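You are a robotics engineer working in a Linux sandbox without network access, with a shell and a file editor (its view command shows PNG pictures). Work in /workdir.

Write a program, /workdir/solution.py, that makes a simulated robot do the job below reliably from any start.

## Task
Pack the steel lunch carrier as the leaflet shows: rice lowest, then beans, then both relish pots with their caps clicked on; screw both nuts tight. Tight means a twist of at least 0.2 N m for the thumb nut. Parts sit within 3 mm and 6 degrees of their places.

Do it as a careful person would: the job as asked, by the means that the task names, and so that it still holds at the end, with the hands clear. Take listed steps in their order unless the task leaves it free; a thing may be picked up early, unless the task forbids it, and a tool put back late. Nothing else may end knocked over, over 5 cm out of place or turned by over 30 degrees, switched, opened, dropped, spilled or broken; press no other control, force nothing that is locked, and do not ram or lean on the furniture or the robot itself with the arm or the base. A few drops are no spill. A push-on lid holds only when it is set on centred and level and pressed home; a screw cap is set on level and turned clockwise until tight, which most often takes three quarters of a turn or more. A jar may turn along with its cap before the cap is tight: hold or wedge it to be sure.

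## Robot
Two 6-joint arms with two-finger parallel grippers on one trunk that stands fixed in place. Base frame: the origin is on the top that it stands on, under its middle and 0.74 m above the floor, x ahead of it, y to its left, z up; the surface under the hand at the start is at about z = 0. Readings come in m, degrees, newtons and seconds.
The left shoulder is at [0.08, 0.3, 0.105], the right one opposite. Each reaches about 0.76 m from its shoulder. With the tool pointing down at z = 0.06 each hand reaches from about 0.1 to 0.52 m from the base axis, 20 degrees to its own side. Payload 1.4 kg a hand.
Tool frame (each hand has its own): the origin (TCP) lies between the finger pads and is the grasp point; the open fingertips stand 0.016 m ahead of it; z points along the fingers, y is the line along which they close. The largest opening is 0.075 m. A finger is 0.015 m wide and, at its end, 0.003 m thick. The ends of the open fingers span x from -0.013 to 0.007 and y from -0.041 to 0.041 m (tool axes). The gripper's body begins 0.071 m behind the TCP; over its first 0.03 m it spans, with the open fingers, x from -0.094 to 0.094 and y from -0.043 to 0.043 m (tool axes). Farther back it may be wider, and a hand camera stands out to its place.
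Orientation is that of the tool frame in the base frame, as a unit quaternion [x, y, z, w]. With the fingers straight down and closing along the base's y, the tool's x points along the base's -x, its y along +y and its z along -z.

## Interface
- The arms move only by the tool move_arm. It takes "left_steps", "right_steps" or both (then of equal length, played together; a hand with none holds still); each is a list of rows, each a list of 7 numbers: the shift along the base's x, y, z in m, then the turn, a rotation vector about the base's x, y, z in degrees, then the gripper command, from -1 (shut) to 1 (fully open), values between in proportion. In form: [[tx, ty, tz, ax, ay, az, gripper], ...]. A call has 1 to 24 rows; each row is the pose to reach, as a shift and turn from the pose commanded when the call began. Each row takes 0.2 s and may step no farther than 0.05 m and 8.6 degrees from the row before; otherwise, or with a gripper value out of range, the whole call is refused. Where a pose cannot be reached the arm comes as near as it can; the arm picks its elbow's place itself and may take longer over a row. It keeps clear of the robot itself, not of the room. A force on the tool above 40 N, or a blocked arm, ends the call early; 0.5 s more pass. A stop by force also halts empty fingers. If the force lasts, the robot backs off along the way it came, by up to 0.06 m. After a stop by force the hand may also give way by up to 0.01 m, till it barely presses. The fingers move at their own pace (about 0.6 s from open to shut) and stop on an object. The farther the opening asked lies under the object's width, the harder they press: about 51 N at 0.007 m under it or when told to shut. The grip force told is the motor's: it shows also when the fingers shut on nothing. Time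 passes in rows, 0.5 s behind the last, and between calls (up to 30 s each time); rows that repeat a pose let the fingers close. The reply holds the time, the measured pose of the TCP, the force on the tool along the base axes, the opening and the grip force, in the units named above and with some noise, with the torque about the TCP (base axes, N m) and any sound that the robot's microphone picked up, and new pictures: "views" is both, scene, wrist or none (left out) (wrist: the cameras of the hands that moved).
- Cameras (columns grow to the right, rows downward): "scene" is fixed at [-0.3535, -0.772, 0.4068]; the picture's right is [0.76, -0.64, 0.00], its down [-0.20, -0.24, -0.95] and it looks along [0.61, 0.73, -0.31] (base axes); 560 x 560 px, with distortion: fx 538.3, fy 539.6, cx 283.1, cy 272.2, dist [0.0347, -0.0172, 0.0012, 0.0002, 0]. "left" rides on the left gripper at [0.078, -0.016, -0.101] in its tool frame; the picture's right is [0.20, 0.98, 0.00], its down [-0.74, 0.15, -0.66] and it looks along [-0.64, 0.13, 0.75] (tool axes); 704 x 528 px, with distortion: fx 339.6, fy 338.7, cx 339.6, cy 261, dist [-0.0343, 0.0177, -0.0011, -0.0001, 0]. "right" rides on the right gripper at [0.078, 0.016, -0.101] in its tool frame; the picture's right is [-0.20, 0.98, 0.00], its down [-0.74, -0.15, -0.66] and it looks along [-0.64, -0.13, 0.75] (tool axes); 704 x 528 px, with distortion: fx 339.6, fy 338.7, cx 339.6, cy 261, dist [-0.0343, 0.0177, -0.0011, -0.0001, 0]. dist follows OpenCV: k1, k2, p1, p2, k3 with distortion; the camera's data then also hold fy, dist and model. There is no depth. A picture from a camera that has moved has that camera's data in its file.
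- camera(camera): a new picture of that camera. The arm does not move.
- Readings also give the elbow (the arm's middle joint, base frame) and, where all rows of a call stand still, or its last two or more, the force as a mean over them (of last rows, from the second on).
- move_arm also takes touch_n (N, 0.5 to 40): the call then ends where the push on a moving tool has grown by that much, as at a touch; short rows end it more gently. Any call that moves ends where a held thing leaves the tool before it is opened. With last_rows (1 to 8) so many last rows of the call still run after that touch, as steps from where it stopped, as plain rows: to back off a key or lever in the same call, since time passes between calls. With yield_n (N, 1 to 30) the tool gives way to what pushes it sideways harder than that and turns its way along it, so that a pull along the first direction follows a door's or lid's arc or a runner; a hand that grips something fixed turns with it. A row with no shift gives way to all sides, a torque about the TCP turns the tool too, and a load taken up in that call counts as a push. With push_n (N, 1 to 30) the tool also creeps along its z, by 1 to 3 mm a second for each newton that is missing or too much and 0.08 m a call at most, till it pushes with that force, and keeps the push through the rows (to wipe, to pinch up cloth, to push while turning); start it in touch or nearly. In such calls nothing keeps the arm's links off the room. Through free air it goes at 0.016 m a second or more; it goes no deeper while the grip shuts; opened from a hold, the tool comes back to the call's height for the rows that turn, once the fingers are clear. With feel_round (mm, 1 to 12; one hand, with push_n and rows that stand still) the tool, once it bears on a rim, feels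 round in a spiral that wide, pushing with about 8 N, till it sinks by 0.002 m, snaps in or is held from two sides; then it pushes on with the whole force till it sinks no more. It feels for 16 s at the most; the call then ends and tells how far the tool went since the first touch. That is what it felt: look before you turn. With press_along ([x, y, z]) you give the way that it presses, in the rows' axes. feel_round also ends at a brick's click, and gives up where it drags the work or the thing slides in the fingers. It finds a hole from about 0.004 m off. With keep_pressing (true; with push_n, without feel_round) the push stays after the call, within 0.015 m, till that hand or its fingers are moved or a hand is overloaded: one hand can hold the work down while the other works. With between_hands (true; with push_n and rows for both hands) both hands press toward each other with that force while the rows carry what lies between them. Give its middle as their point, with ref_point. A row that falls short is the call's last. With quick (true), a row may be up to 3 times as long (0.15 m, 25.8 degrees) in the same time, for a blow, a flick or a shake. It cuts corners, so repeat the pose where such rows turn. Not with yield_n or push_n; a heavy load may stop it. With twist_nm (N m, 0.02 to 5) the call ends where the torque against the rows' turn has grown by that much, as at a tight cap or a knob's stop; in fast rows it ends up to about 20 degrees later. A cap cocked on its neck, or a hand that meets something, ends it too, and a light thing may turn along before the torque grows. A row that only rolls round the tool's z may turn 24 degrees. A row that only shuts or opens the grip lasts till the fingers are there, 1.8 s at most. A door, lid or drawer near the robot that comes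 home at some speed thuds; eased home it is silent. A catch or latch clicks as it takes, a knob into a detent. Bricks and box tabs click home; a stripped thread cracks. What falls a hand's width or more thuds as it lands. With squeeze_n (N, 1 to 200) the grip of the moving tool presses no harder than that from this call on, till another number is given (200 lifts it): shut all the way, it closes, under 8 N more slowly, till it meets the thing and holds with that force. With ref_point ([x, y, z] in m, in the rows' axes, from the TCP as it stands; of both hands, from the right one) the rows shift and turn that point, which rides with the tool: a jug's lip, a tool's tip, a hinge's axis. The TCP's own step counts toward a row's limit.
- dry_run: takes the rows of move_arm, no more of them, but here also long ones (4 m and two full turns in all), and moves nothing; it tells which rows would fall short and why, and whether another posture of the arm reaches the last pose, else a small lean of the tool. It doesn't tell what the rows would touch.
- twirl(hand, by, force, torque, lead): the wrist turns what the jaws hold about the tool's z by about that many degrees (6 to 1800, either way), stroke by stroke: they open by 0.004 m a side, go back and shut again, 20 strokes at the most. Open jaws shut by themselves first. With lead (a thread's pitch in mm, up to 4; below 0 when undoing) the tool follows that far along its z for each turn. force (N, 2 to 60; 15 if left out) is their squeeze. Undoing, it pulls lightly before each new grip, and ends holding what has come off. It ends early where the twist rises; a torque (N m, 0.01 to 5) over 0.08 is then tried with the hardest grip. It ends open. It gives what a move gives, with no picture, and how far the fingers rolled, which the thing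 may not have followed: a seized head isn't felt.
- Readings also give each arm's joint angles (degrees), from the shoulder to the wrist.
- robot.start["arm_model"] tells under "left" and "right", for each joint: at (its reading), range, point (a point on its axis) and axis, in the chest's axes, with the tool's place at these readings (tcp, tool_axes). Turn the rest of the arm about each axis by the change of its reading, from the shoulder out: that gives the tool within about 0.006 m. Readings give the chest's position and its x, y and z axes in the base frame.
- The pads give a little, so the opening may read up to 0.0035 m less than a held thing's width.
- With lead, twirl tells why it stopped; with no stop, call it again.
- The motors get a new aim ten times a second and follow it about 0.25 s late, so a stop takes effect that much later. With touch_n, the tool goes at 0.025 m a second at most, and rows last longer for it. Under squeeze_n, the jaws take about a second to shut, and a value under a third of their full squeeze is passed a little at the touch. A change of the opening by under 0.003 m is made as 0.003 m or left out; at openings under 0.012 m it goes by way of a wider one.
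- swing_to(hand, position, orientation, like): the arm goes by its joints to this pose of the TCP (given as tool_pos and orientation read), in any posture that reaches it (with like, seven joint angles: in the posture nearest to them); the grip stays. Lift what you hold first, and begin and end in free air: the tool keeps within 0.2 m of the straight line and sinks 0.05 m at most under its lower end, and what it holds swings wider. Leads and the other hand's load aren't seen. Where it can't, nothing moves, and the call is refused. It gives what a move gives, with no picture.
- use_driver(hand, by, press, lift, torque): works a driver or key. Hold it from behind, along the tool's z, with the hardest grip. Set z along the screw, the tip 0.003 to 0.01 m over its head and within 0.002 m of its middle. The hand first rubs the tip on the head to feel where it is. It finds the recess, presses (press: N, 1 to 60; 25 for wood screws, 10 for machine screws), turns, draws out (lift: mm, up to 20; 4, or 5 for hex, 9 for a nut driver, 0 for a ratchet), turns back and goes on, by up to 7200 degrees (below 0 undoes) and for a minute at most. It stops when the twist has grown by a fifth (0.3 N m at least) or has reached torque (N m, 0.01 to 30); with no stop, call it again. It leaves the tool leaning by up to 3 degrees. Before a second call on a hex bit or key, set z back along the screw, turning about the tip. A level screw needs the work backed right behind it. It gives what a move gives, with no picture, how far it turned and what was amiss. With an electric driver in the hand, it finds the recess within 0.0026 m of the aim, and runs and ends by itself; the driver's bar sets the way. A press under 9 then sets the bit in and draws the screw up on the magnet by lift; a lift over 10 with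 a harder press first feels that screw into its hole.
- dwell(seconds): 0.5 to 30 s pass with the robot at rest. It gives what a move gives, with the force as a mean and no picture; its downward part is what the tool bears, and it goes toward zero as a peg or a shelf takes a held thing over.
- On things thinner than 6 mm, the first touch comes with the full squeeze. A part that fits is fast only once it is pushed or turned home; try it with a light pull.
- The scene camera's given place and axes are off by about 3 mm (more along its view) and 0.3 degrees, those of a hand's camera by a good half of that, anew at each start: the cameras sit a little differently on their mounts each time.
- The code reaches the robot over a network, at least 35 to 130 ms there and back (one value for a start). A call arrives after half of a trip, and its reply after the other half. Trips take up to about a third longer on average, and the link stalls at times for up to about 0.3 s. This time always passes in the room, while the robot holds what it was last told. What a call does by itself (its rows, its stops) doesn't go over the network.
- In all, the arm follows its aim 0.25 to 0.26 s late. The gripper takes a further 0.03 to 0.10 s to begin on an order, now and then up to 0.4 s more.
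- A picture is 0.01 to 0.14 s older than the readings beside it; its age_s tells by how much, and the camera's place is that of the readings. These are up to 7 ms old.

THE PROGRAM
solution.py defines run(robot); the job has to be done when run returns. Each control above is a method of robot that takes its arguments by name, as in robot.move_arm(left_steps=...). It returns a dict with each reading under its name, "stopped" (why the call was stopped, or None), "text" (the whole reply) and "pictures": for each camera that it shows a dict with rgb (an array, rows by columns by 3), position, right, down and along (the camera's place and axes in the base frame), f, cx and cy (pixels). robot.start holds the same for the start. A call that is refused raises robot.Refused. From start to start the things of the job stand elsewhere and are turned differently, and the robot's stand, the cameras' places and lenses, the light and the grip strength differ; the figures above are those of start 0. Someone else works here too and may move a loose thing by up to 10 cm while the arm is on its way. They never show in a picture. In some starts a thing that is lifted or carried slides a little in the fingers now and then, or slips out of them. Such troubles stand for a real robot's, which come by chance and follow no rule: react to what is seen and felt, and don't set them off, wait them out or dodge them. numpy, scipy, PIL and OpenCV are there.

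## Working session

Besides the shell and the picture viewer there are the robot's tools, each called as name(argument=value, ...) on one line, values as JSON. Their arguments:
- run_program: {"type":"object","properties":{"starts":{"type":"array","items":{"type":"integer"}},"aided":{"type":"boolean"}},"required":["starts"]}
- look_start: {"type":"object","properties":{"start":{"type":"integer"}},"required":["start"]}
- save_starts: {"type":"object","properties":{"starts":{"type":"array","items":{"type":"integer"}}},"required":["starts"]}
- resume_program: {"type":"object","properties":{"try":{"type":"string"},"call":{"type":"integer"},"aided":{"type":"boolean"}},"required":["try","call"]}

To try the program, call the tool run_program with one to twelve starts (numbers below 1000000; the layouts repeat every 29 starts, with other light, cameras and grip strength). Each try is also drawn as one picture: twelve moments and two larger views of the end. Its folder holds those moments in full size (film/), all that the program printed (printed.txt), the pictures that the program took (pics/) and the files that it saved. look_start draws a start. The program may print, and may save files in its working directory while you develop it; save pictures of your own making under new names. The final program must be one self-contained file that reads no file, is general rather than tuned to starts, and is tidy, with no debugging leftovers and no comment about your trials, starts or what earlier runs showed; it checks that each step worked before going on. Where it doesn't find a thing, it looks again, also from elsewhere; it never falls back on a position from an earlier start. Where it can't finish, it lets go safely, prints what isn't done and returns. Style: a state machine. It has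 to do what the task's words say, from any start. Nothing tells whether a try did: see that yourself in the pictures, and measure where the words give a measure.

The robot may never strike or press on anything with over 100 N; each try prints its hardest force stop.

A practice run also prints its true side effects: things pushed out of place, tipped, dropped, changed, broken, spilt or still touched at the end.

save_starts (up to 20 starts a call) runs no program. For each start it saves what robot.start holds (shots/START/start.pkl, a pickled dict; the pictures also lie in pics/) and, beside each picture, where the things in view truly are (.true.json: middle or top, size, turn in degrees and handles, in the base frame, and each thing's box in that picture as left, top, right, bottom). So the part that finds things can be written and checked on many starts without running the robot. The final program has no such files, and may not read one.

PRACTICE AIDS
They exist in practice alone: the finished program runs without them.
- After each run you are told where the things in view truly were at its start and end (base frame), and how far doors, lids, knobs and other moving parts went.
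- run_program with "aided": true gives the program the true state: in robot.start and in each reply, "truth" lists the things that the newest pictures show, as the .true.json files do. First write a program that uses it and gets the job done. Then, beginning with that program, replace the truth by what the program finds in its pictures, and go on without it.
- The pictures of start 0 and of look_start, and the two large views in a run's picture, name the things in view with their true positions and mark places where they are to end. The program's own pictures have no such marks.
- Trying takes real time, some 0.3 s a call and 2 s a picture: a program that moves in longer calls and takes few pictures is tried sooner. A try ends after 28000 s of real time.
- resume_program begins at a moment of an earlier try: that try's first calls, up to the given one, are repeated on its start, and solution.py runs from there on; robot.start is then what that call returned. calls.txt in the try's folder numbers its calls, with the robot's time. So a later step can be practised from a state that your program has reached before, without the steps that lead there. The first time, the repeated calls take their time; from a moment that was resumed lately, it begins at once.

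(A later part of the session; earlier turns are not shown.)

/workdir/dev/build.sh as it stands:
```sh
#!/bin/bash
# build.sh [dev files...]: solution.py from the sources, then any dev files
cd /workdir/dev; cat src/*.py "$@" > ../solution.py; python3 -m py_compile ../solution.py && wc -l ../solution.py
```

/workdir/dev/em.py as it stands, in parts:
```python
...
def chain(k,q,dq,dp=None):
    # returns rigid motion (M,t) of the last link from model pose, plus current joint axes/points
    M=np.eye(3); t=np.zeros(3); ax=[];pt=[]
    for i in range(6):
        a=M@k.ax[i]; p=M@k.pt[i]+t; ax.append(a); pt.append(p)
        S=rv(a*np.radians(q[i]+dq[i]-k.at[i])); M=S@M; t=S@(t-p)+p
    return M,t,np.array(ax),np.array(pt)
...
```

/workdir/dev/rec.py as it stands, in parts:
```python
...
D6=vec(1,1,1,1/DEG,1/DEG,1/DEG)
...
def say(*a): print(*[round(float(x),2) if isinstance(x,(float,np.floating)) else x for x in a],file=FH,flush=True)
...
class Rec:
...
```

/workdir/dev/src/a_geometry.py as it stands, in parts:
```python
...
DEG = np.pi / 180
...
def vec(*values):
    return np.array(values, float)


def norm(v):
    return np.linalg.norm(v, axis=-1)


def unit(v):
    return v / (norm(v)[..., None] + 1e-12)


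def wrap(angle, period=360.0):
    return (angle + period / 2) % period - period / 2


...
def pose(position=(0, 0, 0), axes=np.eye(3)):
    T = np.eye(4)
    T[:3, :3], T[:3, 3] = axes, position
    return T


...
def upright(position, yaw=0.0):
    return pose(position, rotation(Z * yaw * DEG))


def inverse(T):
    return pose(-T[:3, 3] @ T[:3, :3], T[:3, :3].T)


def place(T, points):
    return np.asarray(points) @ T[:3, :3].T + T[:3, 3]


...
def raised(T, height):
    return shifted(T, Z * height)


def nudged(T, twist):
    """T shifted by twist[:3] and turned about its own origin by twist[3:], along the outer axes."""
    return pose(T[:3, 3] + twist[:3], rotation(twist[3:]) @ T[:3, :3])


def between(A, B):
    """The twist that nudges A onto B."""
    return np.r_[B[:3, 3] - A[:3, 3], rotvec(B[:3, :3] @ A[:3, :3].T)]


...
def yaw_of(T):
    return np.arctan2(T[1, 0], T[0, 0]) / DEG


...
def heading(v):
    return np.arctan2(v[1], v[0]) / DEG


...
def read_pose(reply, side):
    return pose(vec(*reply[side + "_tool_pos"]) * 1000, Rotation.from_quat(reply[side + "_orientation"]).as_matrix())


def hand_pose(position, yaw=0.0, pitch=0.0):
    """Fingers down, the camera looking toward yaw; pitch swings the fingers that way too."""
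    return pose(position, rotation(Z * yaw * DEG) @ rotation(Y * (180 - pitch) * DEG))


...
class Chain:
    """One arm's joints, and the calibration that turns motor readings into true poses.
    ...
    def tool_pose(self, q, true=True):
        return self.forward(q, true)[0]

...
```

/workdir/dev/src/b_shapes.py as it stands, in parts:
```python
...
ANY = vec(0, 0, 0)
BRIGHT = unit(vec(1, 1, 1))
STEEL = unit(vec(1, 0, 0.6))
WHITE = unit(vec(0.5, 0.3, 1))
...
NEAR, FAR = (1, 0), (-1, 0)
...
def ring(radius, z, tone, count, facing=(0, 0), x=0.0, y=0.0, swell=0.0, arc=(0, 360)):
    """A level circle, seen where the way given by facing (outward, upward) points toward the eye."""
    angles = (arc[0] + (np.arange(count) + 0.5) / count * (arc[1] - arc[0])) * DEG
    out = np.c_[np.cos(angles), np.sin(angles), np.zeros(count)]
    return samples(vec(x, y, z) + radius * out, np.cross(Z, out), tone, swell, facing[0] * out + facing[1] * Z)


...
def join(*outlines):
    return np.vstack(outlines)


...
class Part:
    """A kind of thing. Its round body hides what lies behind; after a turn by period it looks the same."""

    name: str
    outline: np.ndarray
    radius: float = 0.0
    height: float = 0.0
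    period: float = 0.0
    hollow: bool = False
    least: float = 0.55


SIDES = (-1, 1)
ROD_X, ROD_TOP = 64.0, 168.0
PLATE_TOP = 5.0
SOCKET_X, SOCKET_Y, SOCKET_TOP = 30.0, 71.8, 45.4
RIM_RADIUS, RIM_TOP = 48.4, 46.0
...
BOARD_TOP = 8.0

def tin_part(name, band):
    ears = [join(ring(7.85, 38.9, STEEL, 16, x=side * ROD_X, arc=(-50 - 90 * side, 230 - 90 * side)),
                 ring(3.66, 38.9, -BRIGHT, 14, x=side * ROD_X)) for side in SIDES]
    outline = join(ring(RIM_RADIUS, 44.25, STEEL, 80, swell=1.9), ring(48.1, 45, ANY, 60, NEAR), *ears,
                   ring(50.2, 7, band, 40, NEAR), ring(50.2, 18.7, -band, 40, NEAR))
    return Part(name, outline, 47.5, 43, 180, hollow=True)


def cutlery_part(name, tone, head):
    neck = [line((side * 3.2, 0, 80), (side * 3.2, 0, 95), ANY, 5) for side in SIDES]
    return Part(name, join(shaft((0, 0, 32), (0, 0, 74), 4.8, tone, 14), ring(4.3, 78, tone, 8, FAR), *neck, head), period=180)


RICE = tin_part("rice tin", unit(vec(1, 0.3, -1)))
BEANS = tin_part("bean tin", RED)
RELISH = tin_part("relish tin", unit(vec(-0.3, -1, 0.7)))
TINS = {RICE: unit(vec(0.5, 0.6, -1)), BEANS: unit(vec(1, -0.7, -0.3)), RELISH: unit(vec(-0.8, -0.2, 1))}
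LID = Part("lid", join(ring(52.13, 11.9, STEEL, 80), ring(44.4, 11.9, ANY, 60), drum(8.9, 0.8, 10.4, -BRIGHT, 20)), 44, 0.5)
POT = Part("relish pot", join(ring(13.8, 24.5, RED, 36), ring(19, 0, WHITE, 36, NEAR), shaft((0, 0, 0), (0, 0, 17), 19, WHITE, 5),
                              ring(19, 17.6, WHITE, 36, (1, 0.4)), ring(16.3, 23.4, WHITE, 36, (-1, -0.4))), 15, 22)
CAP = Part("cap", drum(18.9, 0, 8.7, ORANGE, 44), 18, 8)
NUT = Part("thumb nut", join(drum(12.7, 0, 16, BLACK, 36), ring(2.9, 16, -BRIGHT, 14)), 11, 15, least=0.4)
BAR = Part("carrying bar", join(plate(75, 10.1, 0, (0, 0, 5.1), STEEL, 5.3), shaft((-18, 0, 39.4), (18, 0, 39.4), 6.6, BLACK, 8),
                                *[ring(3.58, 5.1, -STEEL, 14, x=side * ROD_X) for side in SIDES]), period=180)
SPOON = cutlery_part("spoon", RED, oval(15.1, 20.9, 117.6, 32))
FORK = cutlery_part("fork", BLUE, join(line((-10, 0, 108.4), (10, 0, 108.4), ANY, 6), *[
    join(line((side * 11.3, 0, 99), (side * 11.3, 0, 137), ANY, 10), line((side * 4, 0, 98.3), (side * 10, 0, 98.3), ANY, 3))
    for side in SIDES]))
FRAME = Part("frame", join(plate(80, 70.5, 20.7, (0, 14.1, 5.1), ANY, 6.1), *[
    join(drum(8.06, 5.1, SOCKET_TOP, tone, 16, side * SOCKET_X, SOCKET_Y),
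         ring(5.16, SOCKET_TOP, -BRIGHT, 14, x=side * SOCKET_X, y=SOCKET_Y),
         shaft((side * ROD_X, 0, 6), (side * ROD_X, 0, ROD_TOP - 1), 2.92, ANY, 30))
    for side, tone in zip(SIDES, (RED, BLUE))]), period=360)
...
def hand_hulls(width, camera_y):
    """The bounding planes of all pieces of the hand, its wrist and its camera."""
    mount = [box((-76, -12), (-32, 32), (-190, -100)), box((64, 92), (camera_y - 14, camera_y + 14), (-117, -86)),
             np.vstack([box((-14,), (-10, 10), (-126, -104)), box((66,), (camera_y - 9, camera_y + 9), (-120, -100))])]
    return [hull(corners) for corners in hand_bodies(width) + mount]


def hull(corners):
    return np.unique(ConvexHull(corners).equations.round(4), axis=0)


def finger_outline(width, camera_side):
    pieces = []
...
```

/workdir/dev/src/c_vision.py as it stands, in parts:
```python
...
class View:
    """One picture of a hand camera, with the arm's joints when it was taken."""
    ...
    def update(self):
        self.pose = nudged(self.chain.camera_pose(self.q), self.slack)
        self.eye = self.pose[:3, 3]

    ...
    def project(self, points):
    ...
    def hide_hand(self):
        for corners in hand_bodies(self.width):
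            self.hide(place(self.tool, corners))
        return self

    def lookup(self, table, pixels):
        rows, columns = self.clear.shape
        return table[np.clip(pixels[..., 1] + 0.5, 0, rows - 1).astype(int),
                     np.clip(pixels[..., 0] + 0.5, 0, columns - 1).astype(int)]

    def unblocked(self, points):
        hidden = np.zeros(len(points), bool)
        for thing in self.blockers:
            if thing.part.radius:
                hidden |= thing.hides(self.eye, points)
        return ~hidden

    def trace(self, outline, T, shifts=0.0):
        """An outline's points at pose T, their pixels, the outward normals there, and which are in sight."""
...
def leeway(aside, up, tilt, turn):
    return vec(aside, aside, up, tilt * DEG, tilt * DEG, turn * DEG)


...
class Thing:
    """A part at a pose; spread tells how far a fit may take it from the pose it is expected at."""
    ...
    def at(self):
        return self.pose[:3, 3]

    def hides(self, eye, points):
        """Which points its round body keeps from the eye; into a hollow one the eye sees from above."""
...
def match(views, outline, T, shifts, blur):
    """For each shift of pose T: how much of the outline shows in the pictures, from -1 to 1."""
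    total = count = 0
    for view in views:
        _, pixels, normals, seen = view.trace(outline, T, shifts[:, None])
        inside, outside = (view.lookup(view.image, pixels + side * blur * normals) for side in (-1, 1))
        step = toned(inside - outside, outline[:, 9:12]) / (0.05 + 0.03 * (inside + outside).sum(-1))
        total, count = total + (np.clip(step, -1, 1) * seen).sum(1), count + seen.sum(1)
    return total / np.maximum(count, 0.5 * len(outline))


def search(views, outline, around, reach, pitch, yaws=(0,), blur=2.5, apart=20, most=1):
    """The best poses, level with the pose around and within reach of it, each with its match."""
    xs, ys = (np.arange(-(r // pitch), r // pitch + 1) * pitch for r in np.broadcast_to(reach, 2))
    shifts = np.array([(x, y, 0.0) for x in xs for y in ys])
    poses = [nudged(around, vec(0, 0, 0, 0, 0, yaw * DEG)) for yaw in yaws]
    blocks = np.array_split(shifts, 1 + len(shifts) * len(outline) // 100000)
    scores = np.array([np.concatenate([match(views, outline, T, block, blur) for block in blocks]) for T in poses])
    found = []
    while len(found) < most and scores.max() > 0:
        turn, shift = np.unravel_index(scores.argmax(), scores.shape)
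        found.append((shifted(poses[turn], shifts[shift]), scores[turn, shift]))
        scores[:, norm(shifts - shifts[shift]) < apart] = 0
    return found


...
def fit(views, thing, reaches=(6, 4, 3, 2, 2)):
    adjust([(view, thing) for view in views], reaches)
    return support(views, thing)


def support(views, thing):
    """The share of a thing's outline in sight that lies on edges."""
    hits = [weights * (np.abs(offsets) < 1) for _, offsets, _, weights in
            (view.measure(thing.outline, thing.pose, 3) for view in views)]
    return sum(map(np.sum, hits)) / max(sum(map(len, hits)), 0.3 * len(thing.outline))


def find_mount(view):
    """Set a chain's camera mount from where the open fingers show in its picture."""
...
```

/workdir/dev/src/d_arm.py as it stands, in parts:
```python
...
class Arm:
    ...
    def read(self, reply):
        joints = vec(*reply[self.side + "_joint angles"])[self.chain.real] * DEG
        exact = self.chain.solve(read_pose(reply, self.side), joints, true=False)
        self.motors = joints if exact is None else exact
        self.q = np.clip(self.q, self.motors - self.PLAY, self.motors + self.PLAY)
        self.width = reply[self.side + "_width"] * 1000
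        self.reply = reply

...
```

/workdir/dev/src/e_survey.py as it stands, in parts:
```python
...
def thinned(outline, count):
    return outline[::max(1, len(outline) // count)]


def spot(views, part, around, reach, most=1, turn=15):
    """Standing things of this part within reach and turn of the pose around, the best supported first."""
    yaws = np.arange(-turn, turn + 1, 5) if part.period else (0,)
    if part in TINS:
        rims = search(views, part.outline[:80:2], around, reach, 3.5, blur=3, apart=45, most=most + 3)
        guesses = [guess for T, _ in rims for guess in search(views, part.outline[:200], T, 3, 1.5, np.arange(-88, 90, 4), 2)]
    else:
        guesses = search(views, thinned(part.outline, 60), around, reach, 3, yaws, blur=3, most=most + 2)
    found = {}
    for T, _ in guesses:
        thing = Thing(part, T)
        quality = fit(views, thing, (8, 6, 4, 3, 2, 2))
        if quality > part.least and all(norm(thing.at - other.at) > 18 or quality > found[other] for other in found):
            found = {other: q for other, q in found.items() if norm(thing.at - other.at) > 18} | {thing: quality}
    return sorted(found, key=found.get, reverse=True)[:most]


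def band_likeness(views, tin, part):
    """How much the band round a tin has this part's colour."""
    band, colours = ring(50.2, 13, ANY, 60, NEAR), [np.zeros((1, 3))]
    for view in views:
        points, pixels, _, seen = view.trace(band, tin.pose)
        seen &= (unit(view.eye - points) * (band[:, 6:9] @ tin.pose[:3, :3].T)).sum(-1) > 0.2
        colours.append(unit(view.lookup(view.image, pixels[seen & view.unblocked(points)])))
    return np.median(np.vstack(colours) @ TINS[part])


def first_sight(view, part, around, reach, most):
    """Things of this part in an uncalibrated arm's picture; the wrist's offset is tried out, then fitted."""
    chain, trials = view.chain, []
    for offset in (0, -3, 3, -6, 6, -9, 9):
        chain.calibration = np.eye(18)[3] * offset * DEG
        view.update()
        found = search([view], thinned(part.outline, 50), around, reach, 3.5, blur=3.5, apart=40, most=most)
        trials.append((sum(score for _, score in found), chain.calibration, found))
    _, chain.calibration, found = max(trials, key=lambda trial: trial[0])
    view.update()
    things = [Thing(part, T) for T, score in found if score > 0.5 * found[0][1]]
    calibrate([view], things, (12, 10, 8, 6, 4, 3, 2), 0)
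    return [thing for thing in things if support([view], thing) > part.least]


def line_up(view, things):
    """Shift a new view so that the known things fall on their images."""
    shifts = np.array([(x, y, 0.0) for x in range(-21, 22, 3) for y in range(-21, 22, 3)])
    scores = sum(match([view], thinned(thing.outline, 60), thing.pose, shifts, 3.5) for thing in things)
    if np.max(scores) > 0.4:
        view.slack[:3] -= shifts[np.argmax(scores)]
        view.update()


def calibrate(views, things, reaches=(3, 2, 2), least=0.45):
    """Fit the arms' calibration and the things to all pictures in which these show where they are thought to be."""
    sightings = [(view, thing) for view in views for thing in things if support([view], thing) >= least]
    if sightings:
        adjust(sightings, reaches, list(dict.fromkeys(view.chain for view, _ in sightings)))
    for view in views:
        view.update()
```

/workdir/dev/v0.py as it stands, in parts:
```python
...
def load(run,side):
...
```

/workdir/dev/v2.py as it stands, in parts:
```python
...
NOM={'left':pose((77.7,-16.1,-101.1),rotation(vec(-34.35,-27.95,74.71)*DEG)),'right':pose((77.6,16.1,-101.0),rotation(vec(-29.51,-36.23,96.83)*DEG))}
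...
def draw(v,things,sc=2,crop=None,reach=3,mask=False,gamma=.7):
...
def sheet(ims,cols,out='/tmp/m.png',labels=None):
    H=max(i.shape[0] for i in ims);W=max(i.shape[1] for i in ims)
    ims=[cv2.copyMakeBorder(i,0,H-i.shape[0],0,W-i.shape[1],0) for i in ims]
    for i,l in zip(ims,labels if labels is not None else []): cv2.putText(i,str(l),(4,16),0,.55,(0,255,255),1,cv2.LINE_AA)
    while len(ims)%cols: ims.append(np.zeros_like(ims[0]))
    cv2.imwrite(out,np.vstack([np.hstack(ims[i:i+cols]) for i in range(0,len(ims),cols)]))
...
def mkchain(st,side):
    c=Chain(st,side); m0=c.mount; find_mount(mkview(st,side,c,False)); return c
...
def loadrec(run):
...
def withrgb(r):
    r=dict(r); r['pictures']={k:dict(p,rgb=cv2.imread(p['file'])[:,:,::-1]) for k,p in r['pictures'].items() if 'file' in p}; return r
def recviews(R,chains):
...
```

```bash
cd /workdir/dev; python3 - <<'E'
s=open('src/c_vision.py').read()
s=s.replace('''        _, pixels, normals, seen = view.trace(outline, T, shifts[:, None])
        inside, outside = (view.lookup(view.image, pixels + side * blur * normals) for side in (-1, 1))''','''        points, pixels, normals, seen = view.trace(outline, T, shifts[:, None])
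        across = normals * (blur * view.focal[0] / norm(points - view.eye))[..., None]
        inside, outside = (view.lookup(view.image, pixels + side * across) for side in SIDES)''')
s=s.replace('''how much of the outline shows in the pictures, from -1 to 1."""''','''how much of the outline shows within blur mm in the pictures, from -1 to 1."""''')
s=s.replace("yaws=(0,), blur=2.5, apart=20, most=1","yaws=(0,), apart=20, most=1").replace("match(views, outline, T, block, blur)","match(views, outline, T, block, 0.7 * pitch)")
open('src/c_vision.py','w').write(s)
s=open('src/e_survey.py').read()
a=s.index("    yaws = np.arange(-turn"); b=s.index("    found = {}")
s=s[:a]+'''    if part in TINS:
        rims = search(views, part.outline[:80:2], around, reach, 3, apart=30, most=most + 4)
        guesses = [guess for T, _ in rims for guess in search(views, part.outline[:200:2], T, 2, 2, np.arange(-87, 90, 3))]
    else:
        yaws = np.arange(-turn, turn + 1, 4) if part.period else (0,)
        guesses = search(views, thinned(part.outline, 60), around, reach, 3, yaws, most=most + 2)
'''+s[b:]
s=s.replace("turn=15","turn=16").replace("reach, 3.5, blur=3.5, apart=40","reach, 3.5, apart=40").replace("thing.pose, shifts, 3.5)","thing.pose, shifts, 2.5)")
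a=s.index("def band_likeness"); b=s.index("def first_sight")
s=s[:a]+'''def tin_likeness(views, tin):
    """How much a tin looks like the rice, bean and relish tin, by its filling and by its band."""
    band = ring(50.2, 13, ANY, 60, NEAR)
    filling = place(tin.pose, join(*[ring(radius, 33, ANY, radius) for radius in (10, 20, 30)])[:, :3])
    inside, outside = [np.ones((1, 3))], [np.ones((1, 3))]
    for view in views:
        points, pixels, _, seen = view.trace(band, tin.pose)
        seen &= (unit(view.eye - points) * (band[:, 6:9] @ tin.pose[:3, :3].T)).sum(-1) > 0.2
        outside.append(view.lookup(view.image, pixels[seen & view.unblocked(points)]))
        pixels = view.project(filling[~tin.hides(view.eye, filling)])
        inside.append(view.lookup(view.image, pixels[view.lookup(view.clear, pixels) > 0]))
    red = np.median(unit(np.vstack(inside)) @ (X - Y))
    blue = np.median(unit(np.vstack(outside)) @ (Z - X))
    return dict(zip(TINS, (0.0, red - 0.22, blue - 0.1)))


'''+s[b:]
open('src/e_survey.py','w').write(s)
s=open('src/b_shapes.py').read()
s=s.replace("TINS = {RICE: unit(vec(0.5, 0.6, -1)), BEANS: unit(vec(1, -0.7, -0.3)), RELISH: unit(vec(-0.8, -0.2, 1))}","TINS = (RICE, BEANS, RELISH)")
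open('src/b_shapes.py','w').write(s)
E
cat > t_survey.py <<'E'
exec(open('/workdir/dev/v2.py').read()); exec(open('/workdir/dev/src/e_survey.py').read())
def cal(c): return c.calibration[:6]/DEG,c.calibration[6:9]
def sup(vs,T): return np.array([support(vs,t) for t in T])
for s in map(int,sys.argv[1:]):
    R=loadrec(f'008_start{s}'); st=withrgb(R[0][2]); C={k:mkchain(st,k) for k in NOM}; V=recviews(R,C); t0=time.process_time(); ALL=[]
    for v in V: v.blockers=ALL
    for side,part,around,reach,most,idx in (('left',LID,(370,314),(80,170),3,(1,2,4,3,6)),('right',CAP,(225,-260),(100,120),2,(11,12,14,10))):
        vs=[V[idx[0]]]; T=first_sight(vs[0],part,upright((*around,8)),reach,most); o=[]
        for i in idx[1:]:
            v=V[i]; v.update(); line_up(v,T); vs.append(v); calibrate(vs,T,(10,8,6,4,3,2),0)
        for v in vs[side=='left':]:
            if side=='left': f=sorted(spot([v],RICE,upright((205,314,8)),(110,230),3),key=lambda t:t.at[1]); o+=['|']+[f"{t.at[1]:.0f}:{support([v],t):.2f}:"+','.join(f'{x:.2f}' for x in list(tin_likeness([v],t).values())[1:]) for t in f]
            else:
                o+=['|']
                for p,ar,y,n in ((POT,(160,-260),0,3),(CAP,(225,-260),0,3),(NUT,(195,-400),0,3),(BAR,(290,-266),90,1),(SPOON,(320,-356),90,1),(FORK,(320,-406),90,1)): o+=[f"{p.name.split()[-1][:2]}{support([v],t):.2f}" for t in spot([v],p,upright((*ar,8),y),90,n)]
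        print(s,len(T),' '.join(o),round(time.process_time()-t0,1))
E
time python3 t_survey.py 0 3 7 12 20
```

```text
0 3 | 185:0.77:0.19,-0.65 315:0.93:-0.13,-0.10 445:0.83:-0.15,0.38 | 315:0.71:-0.14,-0.10 445:0.81:-0.14,0.28 | 315:0.94:-0.12,-0.10 | 315:0.75:-0.14,-0.10 2.7
0 2 | po0.84 po0.80 ca0.92 ca0.92 nu0.71 nu0.53 ba0.99 | po0.69 ca0.96 ca0.96 nu0.63 nu0.58 ba0.98 sp0.98 fo1.00 | po0.83 ca0.92 ca0.90 ba0.99 sp0.91 | nu0.75 ba0.99 sp0.79 fo0.96 17.3
3 3 | 185:0.83:0.18,-0.67 316:0.92:-0.13,-0.10 446:0.82:-0.14,0.36 | 315:0.78:-0.15,-0.10 445:0.81:-0.14,0.31 | 315:0.88:-0.13,-0.10 | 316:0.77:-0.14,-0.10 2.6
3 2 | po0.81 po0.75 ca0.92 ca0.77 nu0.63 nu0.59 ba0.99 sp0.92 | po0.65 ca0.93 ca0.94 nu0.79 nu0.50 ba0.97 sp1.00 fo0.98 | po0.98 po0.92 ca0.98 ca0.88 ba0.92 sp0.96 fo0.90 | nu0.57 ba0.97 sp0.92 fo0.93 15.8
7 3 | 192:0.76:0.14,-0.69 322:0.91:-0.15,-0.63 452:0.81:-0.18,0.47 | 322:0.87:-0.15,-0.10 452:0.81:-0.17,0.45 | 192:0.86:0.15,-0.68 322:0.94:-0.14,-0.68 | 322:0.94:-0.14,-0.10 2.5
7 1 | po0.90 po0.86 ca0.94 ca0.92 nu0.62 ba1.00 sp0.94 | po0.84 po0.78 ca1.00 ca0.98 nu0.67 nu0.57 ba1.00 sp1.00 fo0.94 | po0.80 po0.76 ca1.00 ca0.96 nu0.58 ba0.99 sp0.87 fo0.68 | ca0.93 ca0.73 nu0.58 ba0.95 sp0.95 fo0.95 15.8
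12 3 | 183:0.84:0.15,-0.58 313:0.91:-0.15,-0.10 443:0.82:-0.17,0.40 | 312:0.75:-0.16,-0.10 442:0.77:-0.16,0.34 | 313:0.91:-0.14,-0.10 | 312:0.71:-0.16,-0.10 2.8
12 2 | po0.91 po0.80 ca0.98 ca0.89 nu0.60 nu0.59 ba0.99 sp0.94 | po0.60 ca1.00 ca0.98 nu0.71 nu0.58 ba0.99 sp1.00 fo0.94 | po0.97 po0.87 ca1.00 ca0.92 nu0.54 ba0.93 sp0.90 fo0.81 | nu0.54 ba0.93 sp0.95 fo0.98 16.0
20 3 | 183:0.80:0.17,-0.56 314:0.92:-0.15,-0.10 444:0.83:-0.17,0.37 | 308:0.83:-0.16,-0.10 444:0.81:-0.16,0.33 | 309:0.90:-0.14,-0.70 | 309:0.64:-0.14,-0.10 2.6
20 2 | po0.83 ca0.85 ca0.83 nu0.69 nu0.53 nu0.43 ba1.00 sp0.88 fo0.55 | po0.77 ca0.92 ca0.92 nu0.57 nu0.55 ba0.99 sp1.00 fo1.00 | po0.89 po0.67 ca0.94 ca0.90 ba0.95 sp0.87 fo0.68 | nu0.52 ba0.98 sp0.88 fo0.94 15.8
real	1m23.395s
user	1m21.870s
sys	0m1.671s
```

```bash
cd /workdir/dev; cat > /tmp/a.py <<'E'
exec(open('/workdir/dev/v2.py').read()); exec(open('/workdir/dev/src/e_survey.py').read())
ims=[]
for s in (0,3):
    R=loadrec(f'008_start{s}'); st=withrgb(R[0][2]); C={k:mkchain(st,k) for k in NOM}; V=recviews(R,C)
    vs=[V[1]]; T=first_sight(vs[0],LID,upright((370,314,8)),(80,170),3)
    for i in (2,4,3,6,5):
        v=V[i]; v.update(); line_up(v,T); vs.append(v); calibrate(vs,T,(10,8,6,4,3,2),0)
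    t=sorted(spot(vs[1:2],RICE,upright((205,314,8)),(110,230),3),key=lambda t:t.at[1])[0]
    for i in (3,6):
        v=V[i]; b=Thing(BEANS,t.pose); v.blockers=[b]; print(fit([v],b), match([v],RICE.outline[:80:2],b.pose,np.zeros((1,3)),2.1),[(T_[:2,3],round(q,2)) for T_,q in search([v],RICE.outline[:80:2],upright((205,314,8)),(110,230),3,apart=30,most=4)])
        print([(round(yaw_of(T_),1),q) for T_,q in search([v],RICE.outline[:200:2],b.pose,2,2,np.arange(-87,90,3))])
        ims.append(draw(v,[b],2,520))
sheet(ims,4)
E
python3 /tmp/a.py 2>&1 | sed 's/array//g; s/np.float64//g'
```

```text
0.7046922447070246 [0.29] [(([205., 314.]), (1.0)), (([310., 113.]), (0.49)), (([181.,  92.]), (0.47)), (([148., 107.]), (0.46))]
[((0.3), (0.7001427657681779))]
0.6848300421328536 [0.14] [(([205., 314.]), (0.8)), (([199., 230.]), (0.43)), (([145., 140.]), (0.41)), (([244.,  95.]), (0.4))]
[((-29.5), (0.49897661879077104))]
0.7438354544995821 [0.33] [(([199., 314.]), (0.89)), (([286., 110.]), (0.56)), (([175., 101.]), (0.5)), (([169., 296.]), (0.49))]
[((-0.1), (0.7084959778337634))]
0.6837642382374935 [0.13] [(([199., 317.]), (0.82)), (([130., 116.]), (0.55)), (([133., 146.]), (0.44)), (([241., 344.]), (0.42))]
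[((-20.9), (0.4438706980951443))]
```

View /tmp/m.png

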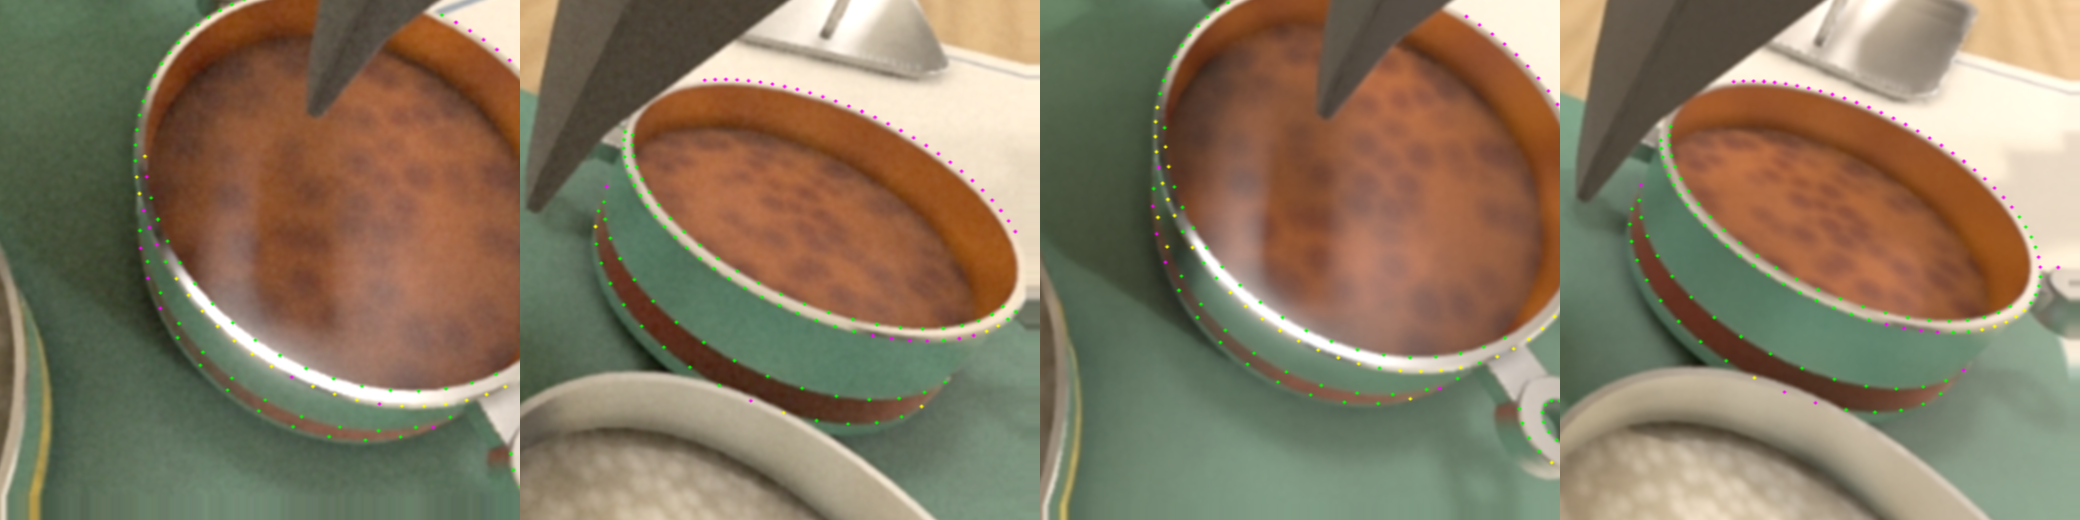

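```bash
cd /workdir/dev; python3 - <<'E'
s=open('src/b_shapes.py').read()
a=s.index("def tin_part"); b=s.index("def cutlery_part")
s=s[:a]+'''RIM = join(ring(RIM_RADIUS, 44.25, STEEL, 80, swell=1.9), ring(49.0, 44.6, -WHITE, 80, swell=-1.2))
EARS = join(*[join(ring(7.85, 38.9, STEEL, 16, x=side * ROD_X, arc=(-50 - 90 * side, 230 - 90 * side)),
                   ring(3.66, 38.9, -BRIGHT, 14, x=side * ROD_X)) for side in SIDES])


def tin_part(name, band):
    outline = join(RIM, EARS, ring(50.2, 7, band, 40, NEAR), ring(50.2, 18.7, -band, 40, NEAR))
    return Part(name, outline, 47, 43, 180, hollow=True, least=0.5)


'''+s[b:]
open('src/b_shapes.py','w').write(s)
s=open('src/e_survey.py').read()
s=s.replace("part.outline[:80:2]","RIM[::3]").replace("part.outline[:200:2]","join(RIM[::4], EARS)")
open('src/e_survey.py','w').write(s)
E
cat > src/d_arm.py <<'E'


# ---------------------------------------------------------------- moving an arm

class Trouble(Exception):
    """A step did not work."""


class Arm:
    """Moves a hand through true poses, making up for the joints' friction and sag."""

    DRAG = vec(0.16, 0.22, 0.17, 0.21, 0.18, 0.17) * DEG
    PLAY = vec(0.12, 0, 0, 0, 0, 0) * DEG
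    OPEN = 75.0

    def __init__(self, robot, side):
        self.robot, self.side = robot, side
        self.chain = Chain(robot.start, side)
        self.q = self.chain.at
        self.read(robot.start)
        self.opening = self.OPEN
        self.sag = np.zeros(6)
        self.load, self.hold = None, np.eye(4)
        self.take_stand()

    def read(self, reply):
        joints = vec(*reply[self.side + "_joint angles"])[self.chain.real] * DEG
        exact = self.chain.solve(read_pose(reply, self.side), joints, true=False)
        self.motors = joints if exact is None else exact
        self.q = np.clip(self.q, self.motors - self.PLAY, self.motors + self.PLAY)
        self.width = reply[self.side + "_width"] * 1000
        self.reply = reply

    def take_stand(self):
        self.command = self.chain.tool_pose(self.motors, true=False)
        self.aim, self.way = self.q, np.zeros(6)

    @property
    def pose(self):
        return self.chain.tool_pose(self.q)

    @property
    def bearing(self):
        return heading(self.pose[:3, 3] - self.chain.foot)

    def solve(self, T):
        """Joint angles for a pose, found from a posture that faces it."""
        facing = heading(T[:3, 3] - self.chain.foot)
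        return self.chain.solve(T, vec(facing, 15, 70, 50, 90, wrap(facing - heading(T[:3, 1]) + 90)) * DEG)

    def margin(self, *poses):
        return min(self.chain.margin(self.solve(T)) for T in poses)

    def leaned(self, T):
        """The pose, with the fingers leaning outward as far as the joints need."""
        axis = unit(np.cross(T[:3, 3] - self.chain.foot, Z))
        leans = [nudged(T, np.r_[0, 0, 0, axis * lean * DEG]) for lean in range(0, 40, 3)]
        return next((lean for lean in leans if self.margin(lean) > 3), T)

    def plan(self, poses, q, step=30.0):
        """Joint angles along straight lines through the poses; None where one is out of reach."""
        path, start = [], self.chain.tool_pose(q)
        for goal in poses:
            twist = between(start, goal)
            count = int(max(norm(twist[:3]) / step, norm(twist[3:]) / (min(step, 28) / 4 * DEG))) + 1
            for i in range(1, count + 1):
                q = self.chain.solve(nudged(start, twist * i / count), q)
                if self.chain.margin(q) < 0.3:
                    return None
                path.append(q)
            start = goal
        return path

    def send(self, twists, **options):
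        rows = [[*map(float, np.r_[twist[:3] / 1000, twist[3:] / DEG]), 2 * self.opening / self.OPEN - 1] for twist in twists]
        self.read(self.robot.move_arm(**{self.side + "_steps": rows}, **options))

    def play(self, path, touching=False, **options):
        """Play joint angles as rows; tells whether they all ran. In touch with something the sag is not learnt."""
        self.way = self.way * touching
        for first in range(0, len(path), 24):
            twists, origin = [], self.command
            for q in path[first:first + 24]:
                self.way = np.clip(self.way + (q - self.aim) / (0.1 * DEG), -1, 1)
                self.aim, commanded = q, q + self.sag + (self.DRAG + self.PLAY) * self.way
                self.command = self.chain.tool_pose(commanded, true=False)
                twists.append(between(origin, self.command))
            self.send(twists, **options)
            if self.reply["stopped"] or any("out of reach" in key for key in self.reply):
                self.take_stand()
                return False
        if not touching:
            self.sag = np.clip(self.sag + 0.45 * (self.aim - self.q), -2 * DEG, 2 * DEG)
            self.aim = self.q
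        return True

    def move(self, *poses, step=30.0, touching=False, **options):
        path = self.plan(poses, self.aim, step)
        if path is None:
            raise Trouble(f"the {self.side} arm cannot reach there")
        return self.play(path + path[-1:], touching, **options)

    def miss(self, goal, points=((0, 0, 0),)):
        """How far these points of the tool are from where the goal has them."""
        return place(self.pose, points) - place(goal, points)

    def settle(self, goal, within=0.7, points=((0, 0, 0),), tries=6):
        for _ in range(tries):
            if norm(self.miss(goal, points) * vec(1, 1, 0.6)).max() < within:
                break
            self.move(goal, step=15)

    def grip(self, opening, **options):
        self.opening = opening
        self.send(np.zeros((2, 6)), **options)

    def look(self):
        self.read(self.robot.dwell(seconds=0.5))
        picture = self.robot.camera(camera=self.side)["pictures"][self.side]
        return View(picture, self.chain, self.q, self.width).hide_hand()

    def clearance(self, T, opening, obstacles, hold=None):
        """The least gap between the obstacles and the hand at pose T, with its load if that is held at hold."""
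        points, gaps = place(inverse(T), obstacles[:, :3]), [50.0]
        near = norm(points - vec(-10, 0, -60)) < 220
        points, swell = points[near], obstacles[near, 3]
        bodies = [(points, planes) for planes in hand_hulls(round(opening), round(self.chain.mount[1, 3]))]
        if hold is not None:
            bodies.append((place(inverse(hold), points), self.load.part.planes))
        if near.any():
            gaps += [((inner @ planes[:, :3].T + planes[:, 3]).max(1) - swell).min() for inner, planes in bodies]
        return min(gaps)

    def travel(self, goal, obstacles, room=12.0):
        """Go to a pose by the lowest way that keeps clear of the obstacles."""
        start, hold = self.pose, self.hold if self.load else None
        opening = max(self.width, self.opening)
        ends = [(T[:3, 3], self.clearance(T, opening, obstacles, hold) - 2) for T in (start, goal)]
        for height in range(0, 300, 20):
            stops = [self.leaned(raised(T, height - T[2, 3])) for T in (start, goal) if T[2, 3] < height]
            path = self.plan(stops + [goal], self.aim) if stops or not height else None
            if path is None:
                continue
            corners = [start] + stops + [goal]
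            way = [nudged(A, between(A, B) * share) for A, B in zip(corners, corners[1:])
                   for share in np.linspace(0, 1, int(norm(between(A, B) * vec(1, 1, 1, 120, 120, 120)) / 12) + 2)]
            if all(self.clearance(T, opening, obstacles, hold) >= min([room] + [gap for at, gap in ends if norm((T[:3, 3] - at)[:2]) < 25])
                   for T in way):
                return self.play(path + path[-1:])
        raise Trouble(f"the {self.side} arm has no free way there")
E
python3 - <<'E'
s=open('/workdir/dev/src/b_shapes.py').read()
s=s.replace('''    least: float = 0.55
''','''    least: float = 0.55

    @functools.cached_property
    def planes(self):
        points = self.outline[:, :3]
        return hull(np.vstack([points, points * vec(1, 1, 0) + Y * self.outline[:, 12:]]), 0)
''')
s=s.replace('''def hull(corners):
    return np.unique(ConvexHull(corners).equations.round(4), axis=0)


''','')
s=s.replace('''    @functools.cached_property
    def planes(self):
        points = self.outline[:, :3]
        return hull(np.vstack([points, points * vec(1, 1, 0) + Y * self.outline[:, 12:]]), 0)
''','''    @functools.cached_property
    def planes(self):
        """Planes that enclose it."""
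        normals = unit(np.vstack([ring(1, 0, ANY, 24, arc=(-7.5, 352.5))[:, :3], Z, -Z]))
        reach = (self.outline[:, :3] @ normals.T + np.abs(self.outline[:, 12:])).max(0)
        return np.c_[normals, -np.r_[reach[:-1], 0]]
''')
s=s.replace("[hull(corners) for corners in","[np.unique(ConvexHull(corners).equations.round(4), axis=0) for corners in")
open('/workdir/dev/src/b_shapes.py','w').write(s)
E
cat > src/f_world.py <<'E'


# ---------------------------------------------------------------- what is known of the room

class World:
    """Both arms, and the things they have seen."""

    VIEWPOINTS = {
        "left": [((210, 314, 130), 0, 0), ((230, 400, 110), 35, 5), ((300, 290, 120), -70, 15), ((200, 200, 130), -20, 0),
                 ((300, 330, 120), 70, -10), ((330, 400, 130), 0, 0), ((330, 200, 130), -20, 0), ((170, 380, 150), 20, 15)],
        "right": [((200, -290, 130), 0, 0), ((210, -370, 100), -10, 0), ((220, -270, 130), 50, 0), ((270, -310, 190), -10, 15),
                  ((220, -300, 130), -60, 10), ((200, -220, 150), 20, 0), ((240, -420, 180), -20, 5)]}
    FRAME_VIEWS = {"left": [((220, 60, 205), -65, 15), ((240, -10, 205), -90, 25), ((250, 130, 170), -80, 5)],
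                   "right": [((220, -220, 205), 70, 15), ((170, -110, 205), 25, 15), ((190, -190, 205), 45, 15)]}
    BOARD, TRAY = upright((270, 314, BOARD_TOP)), upright((250, -320, BOARD_TOP), 90)
    STOCK = {"left": {LID: 3, RICE: 3}, "right": {CAP: 2, POT: 2, NUT: 2, BAR: 1, SPOON: 1, FORK: 1}}

    def __init__(self, robot):
        self.left, self.right = Arm(robot, "left"), Arm(robot, "right")
        self.things, self.views, self.frame = [], [], None
        for arm in (self.left, self.right):
            find_mount(View(robot.start["pictures"][arm.side], arm.chain, arm.q, arm.width))

    def obstacles(self, *but):
        clouds = [np.c_[place(thing.pose, thing.outline[:, :3]), np.abs(thing.outline[:, 12])]
                  for thing in self.things if thing not in but]
        return np.vstack([np.zeros((0, 4))] + clouds)

    def go(self, arm, goal):
        if not arm.travel(goal, self.obstacles(arm.load)):
            raise Trouble(f"the {arm.side} arm was stopped on its way")

    def look(self, arm):
        view = arm.look()
        view.blockers = self.things
        return view

    def look_from(self, arm, viewpoint):
        self.go(arm, arm.leaned(hand_pose(*viewpoint)))
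        return self.look(arm)

    def survey(self, arm, area, reach):
        """Find the things on this arm's side, and calibrate the arm on them."""
        stock, views, found = self.STOCK[arm.side], [], []
        for number, viewpoint in enumerate(self.VIEWPOINTS[arm.side]):
            if number >= 3 and len(found) == sum(stock.values()):
                break
            view = self.look_from(arm, viewpoint)
            views.append(view)
            if found:
                line_up(view, found)
                calibrate(views, found, (8, 6, 4, 3, 2), 0.15)
            else:
                found = first_sight(view, next(iter(stock)), area, reach, 3)
            for part, count in stock.items():
                lacking = count - sum(thing.part is part for thing in found)
                if lacking > 0:
                    fresh = [new for new in spot([view], part, area, reach, count) if all(norm(new.at - old.at) > 20 for old in found)]
                    found += fresh[:lacking]
            self.things += [thing for thing in found if thing not in self.things]
            calibrate(views, found)
        if len(found) < sum(stock.values()):
            raise Trouble(f"not all parts were found on the {arm.side}")
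        self.views += views
        return views, found

    def survey_board(self):
        views, found = self.survey(self.left, self.BOARD, (180, 230))
        tins = [thing for thing in found if thing.part in TINS]
        likeness = [tin_likeness([view for view in views if support([view], tin) > 0.4], tin) for tin in tins]
        parts = max(itertools.permutations(TINS), key=lambda order: sum(like[part] for like, part in zip(likeness, order)))
        for tin, part in zip(tins, parts):
            tin.part, tin.outline = part, part.outline

    def survey_tray(self):
        self.survey(self.right, self.TRAY, (150, 170))

    def survey_frame(self, arm):
        """Find the frame, and tie this arm's calibration to it."""
        views, frame = [], None
        for viewpoint in self.FRAME_VIEWS[arm.side]:
            views.append(self.look_from(arm, viewpoint))
            frame = frame or next(iter(spot(views[-1:], FRAME, upright((230, -80, 0), -90), 110, turn=28)), None)
            if frame and sum(support([view], frame) > 0.4 for view in views) >= 2:
                break
            if frame:
                line_up(views[-1], [frame])
        if frame is None:
            raise Trouble("the frame was not found")
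        self.views += views
        own = [view for view in self.views if view.chain is arm.chain]
        calibrate(own, self.things + [frame], (6, 4, 3, 2, 2), 0.3)
        if self.frame:
            frame.expected, frame.spread = self.frame.pose, leeway(0.2, 0.2, 0.1, 0.1)
            calibrate(own, [thing for thing in self.things if thing.at[1] < 0 and thing is not self.frame] + [frame])
        else:
            self.frame = frame
            self.things.append(frame)
E
cat > x3.py <<'E'
def cal(a): return a.side,a.chain.calibration[:6]/DEG,a.chain.calibration[6:9]
def run(robot):
    r=Rec(robot); W=World(r); L,R=W.left,W.right
    R.move(R.leaned(hand_pose((380,-290,190),0,15)))
    W.survey_board(); say(*cal(L)); W.survey_frame(L); say(*cal(L)); W.go(L,hand_pose((230,230,150),-20,10))
    W.survey_tray(); say(*cal(R)); W.survey_frame(R); say(*cal(R))
    for t in W.things: say(t.part.name,t.at,yaw_of(t.pose),np.array([support([v],t) for v in W.views]))
    say(np.array([v.slack*D6 for v in W.views]))
    print(time.time()-r.t0,r.n,R.reply['time_s'])
E
./build.sh rec.py x3.py
```

```text
952 ../solution.py
```

run_program(starts=[3], aided=true)

```text
start 3: the program ran to its end; ended at 76 s after 41 calls; force stops 0; side effects: none; picture: runs/011_start3/film.png
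truly, at the start (base frame, m): lunch carrier frame middle [0.196, -0.071, 0.084], turned -105.0 degrees; rice tin middle [0.205, 0.314, 0.031], turned 0.0 degrees; dished tin lid middle [0.363, 0.444, 0.015], turned 180.0 degrees; bean tin middle [0.205, 0.184, 0.031], turned 0.0 degrees; dished tin lid middle [0.363, 0.314, 0.015], turned 180.0 degrees; relish tin middle [0.205, 0.444, 0.031], turned 0.0 degrees; dished tin lid middle [0.363, 0.184, 0.015], turned 180.0 degrees; relish pot middle [0.163, -0.226, 0.02], turned 179.0 degrees; relish pot middle [0.162, -0.294, 0.02], turned 179.0 degrees; carrying bar middle [0.292, -0.273, 0.032], turned -91.0 degrees; red lunch spoon middle [0.321, -0.363, 0.078], turned -91.0 degrees; blue lunch fork middle [0.321, -0.413, 0.077], turned -91.0 degrees; relish pot cap middle [0.231, -0.227, 0.013], turned 179.0 degrees; thumb nut middle [0.161, -0.401, 0.016], turned 179.0 degrees; relish pot cap middle [0.23, -0.295, 0.013], turned 179.0 degrees; thumb nut middle [0.229, -0.402, 0.016], turned 179.0 degrees
truly, at the end (base frame, m): lunch carrier frame middle [0.196, -0.071, 0.084], turned -105.0 degrees; rice tin middle [0.205, 0.314, 0.031], turned 0.0 degrees; dished tin lid middle [0.363, 0.444, 0.015], turned 180.0 degrees; bean tin middle [0.205, 0.184, 0.031], turned 0.0 degrees; dished tin lid middle [0.363, 0.314, 0.015], turned 180.0 degrees; relish tin middle [0.205, 0.444, 0.031], turned 0.0 degrees; dished tin lid middle [0.363, 0.184, 0.015], turned 180.0 degrees; relish pot middle [0.163, -0.226, 0.02], turned 179.0 degrees; relish pot middle [0.162, -0.294, 0.02], turned 179.0 degrees; carrying bar middle [0.292, -0.273, 0.032], turned -91.0 degrees; red lunch spoon middle [0.321, -0.363,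 0.078], turned -91.0 degrees; blue lunch fork middle [0.321, -0.413, 0.077], turned -91.0 degrees; relish pot cap middle [0.231, -0.227, 0.013], turned 179.0 degrees; thumb nut middle [0.161, -0.401, 0.016], turned 179.0 degrees; relish pot cap middle [0.23, -0.295, 0.013], turned 179.0 degrees; thumb nut middle [0.229, -0.402, 0.016], turned 179.0 degrees
54.91303253173828 41 76.2
```

```bash
cd /workdir; cat runs/011_start3/log.txt; head -5 runs/011_start3/calls.txt | cut -c1-200; wc -l dev/src/*
```

```text
left [-0.01 -0.06  0.2   0.64 -0.   -1.3 ] [-2.55  0.   -2.2 ]
left [ 0.    0.07  0.31  0.44  0.07 -1.26] [-2.6  -0.03 -1.25]
right [-0.14  0.2   0.43  3.46  2.03 -4.49] [ 1.26  0.69 -2.06]
right [ 0.4   0.03  0.32  3.66  1.89 -4.56] [11.38  7.68 -2.98]
lid [349.18 304.95   7.99] -0.03 [0.17 0.12 0.1  0.   0.   0.   0.   0.   0.   0.   0.3  0.16 0.04]
lid [353.52 446.01   7.93] 0.05 [0.98 0.99 0.   0.   0.   0.   0.   0.61 0.   0.   0.65 0.55 0.46]
lid [353.59 186.25   8.03] 0.37 [0.98 0.   0.94 0.99 0.   0.   0.   0.   0.   0.   0.93 0.85 0.  ]
rice tin [195.64 315.99   7.98] 0.05 [0.94 0.67 0.66 0.   0.   0.   0.   0.55 0.   0.   0.   0.31 0.7 ]
relish tin [193.54 439.81   8.03] -0.92 [0.06 0.05 0.   0.   0.   0.   0.   0.   0.   0.   0.   0.   0.09]
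bean tin [195.78 185.95   8.01] 0.05 [0.77 0.   0.58 0.   0.   0.   0.   0.29 0.   0.   0.22 0.63 0.68]
frame [172.83 -64.55   0.02] -104.54 [0.   0.   0.66 0.8  0.82 0.88 0.   0.9  0.   0.   0.9  0.34 0.86]
cap [ 220.63 -293.03    8.08] 91.49 [0.   0.   0.   0.   0.96 0.9  0.96 0.87 0.   0.9  0.   0.18 0.  ]
cap [ 221.52 -224.9     7.97] 83.63 [0.   0.   0.   0.31 0.94 0.77 0.96 0.9  0.   0.28 0.69 0.21 0.89]
thumb nut [ 151.78 -399.34    7.96] 111.03 [0.   0.   0.   0.46 0.7  0.61 0.71 0.   0.   0.71 0.   0.   0.  ]
thumb nut [ 219.51 -399.89    7.94] 89.87 [0.   0.   0.   0.   0.74 0.64 0.61 0.   0.66 0.72 0.   0.   0.  ]
carrying bar [ 282.91 -270.63    7.99] 89.33 [0.   0.   0.   0.78 0.84 0.99 0.97 0.91 0.87 0.89 0.89 0.05 0.98]
spoon [ 311.81 -360.91    7.95] 90.27 [0.   0.   0.   0.88 0.43 0.99 0.92 0.88 0.93 0.79 0.   0.   0.  ]
fork [ 311.58 -411.04    8.09] 87.82 [0.   0.   0.   0.04 0.74 0.   0.98 0.26 0.86 0.99 0.   0.   0.  ]
relish pot [ 153.43 -224.08    8.07] 86.39 [0.   0.   0.28 0.75 0.8  0.77 0.   0.99 0.   0.   0.   0.   0.  ]
relish pot [ 152.69 -292.23    8.  ] 99.05 [0.   0.   0.04 0.73 0.78 0.85 0.19 0.13 0.   0.93 0.   0.   0.  ]
[[ 0.08  0.11 -0.08 -0.01 -0.02  0.02]
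 [-0.04 -0.07  0.11 -0.01 -0.01 -0.03]
 [-0.05 -0.01 -0.02  0.03  0.02  0.02]
 [ 0.05  0.03 -0.04  0.03 -0.02  0.02]
 [-0.05 -0.06  0.03 -0.04  0.01 -0.03]
 [ 0.28  0.05 -0.13 -0.05 -0.07  0.07]
 [-0.23 -0.04  0.01  0.03  0.07 -0.07]
 [-0.01 -0.07  0.12  0.    0.01 -0.03]
 [ 0.12  0.1   0.03  0.03 -0.05  0.05]
 [-0.09 -0.01 -0.03  0.01  0.03 -0.05]
 [-0.02  0.03  0.02  0.03 -0.03  0.01]
 [-3.   -3.    0.    0.    0.    0.  ]
 [-0.05 -0.06 -0.04 -0.03  0.03  0.04]]
1 1.4 s move_arm
2 3.6 s move_arm
3 4.7 s dwell
4 4.8 s camera
5 9.7 s move_arm
  195 dev/src/a_geometry.py
  170 dev/src/b_shapes.py
  234 dev/src/c_vision.py
  150 dev/src/d_arm.py
   72 dev/src/e_survey.py
   98 dev/src/f_world.py
  919 total
```

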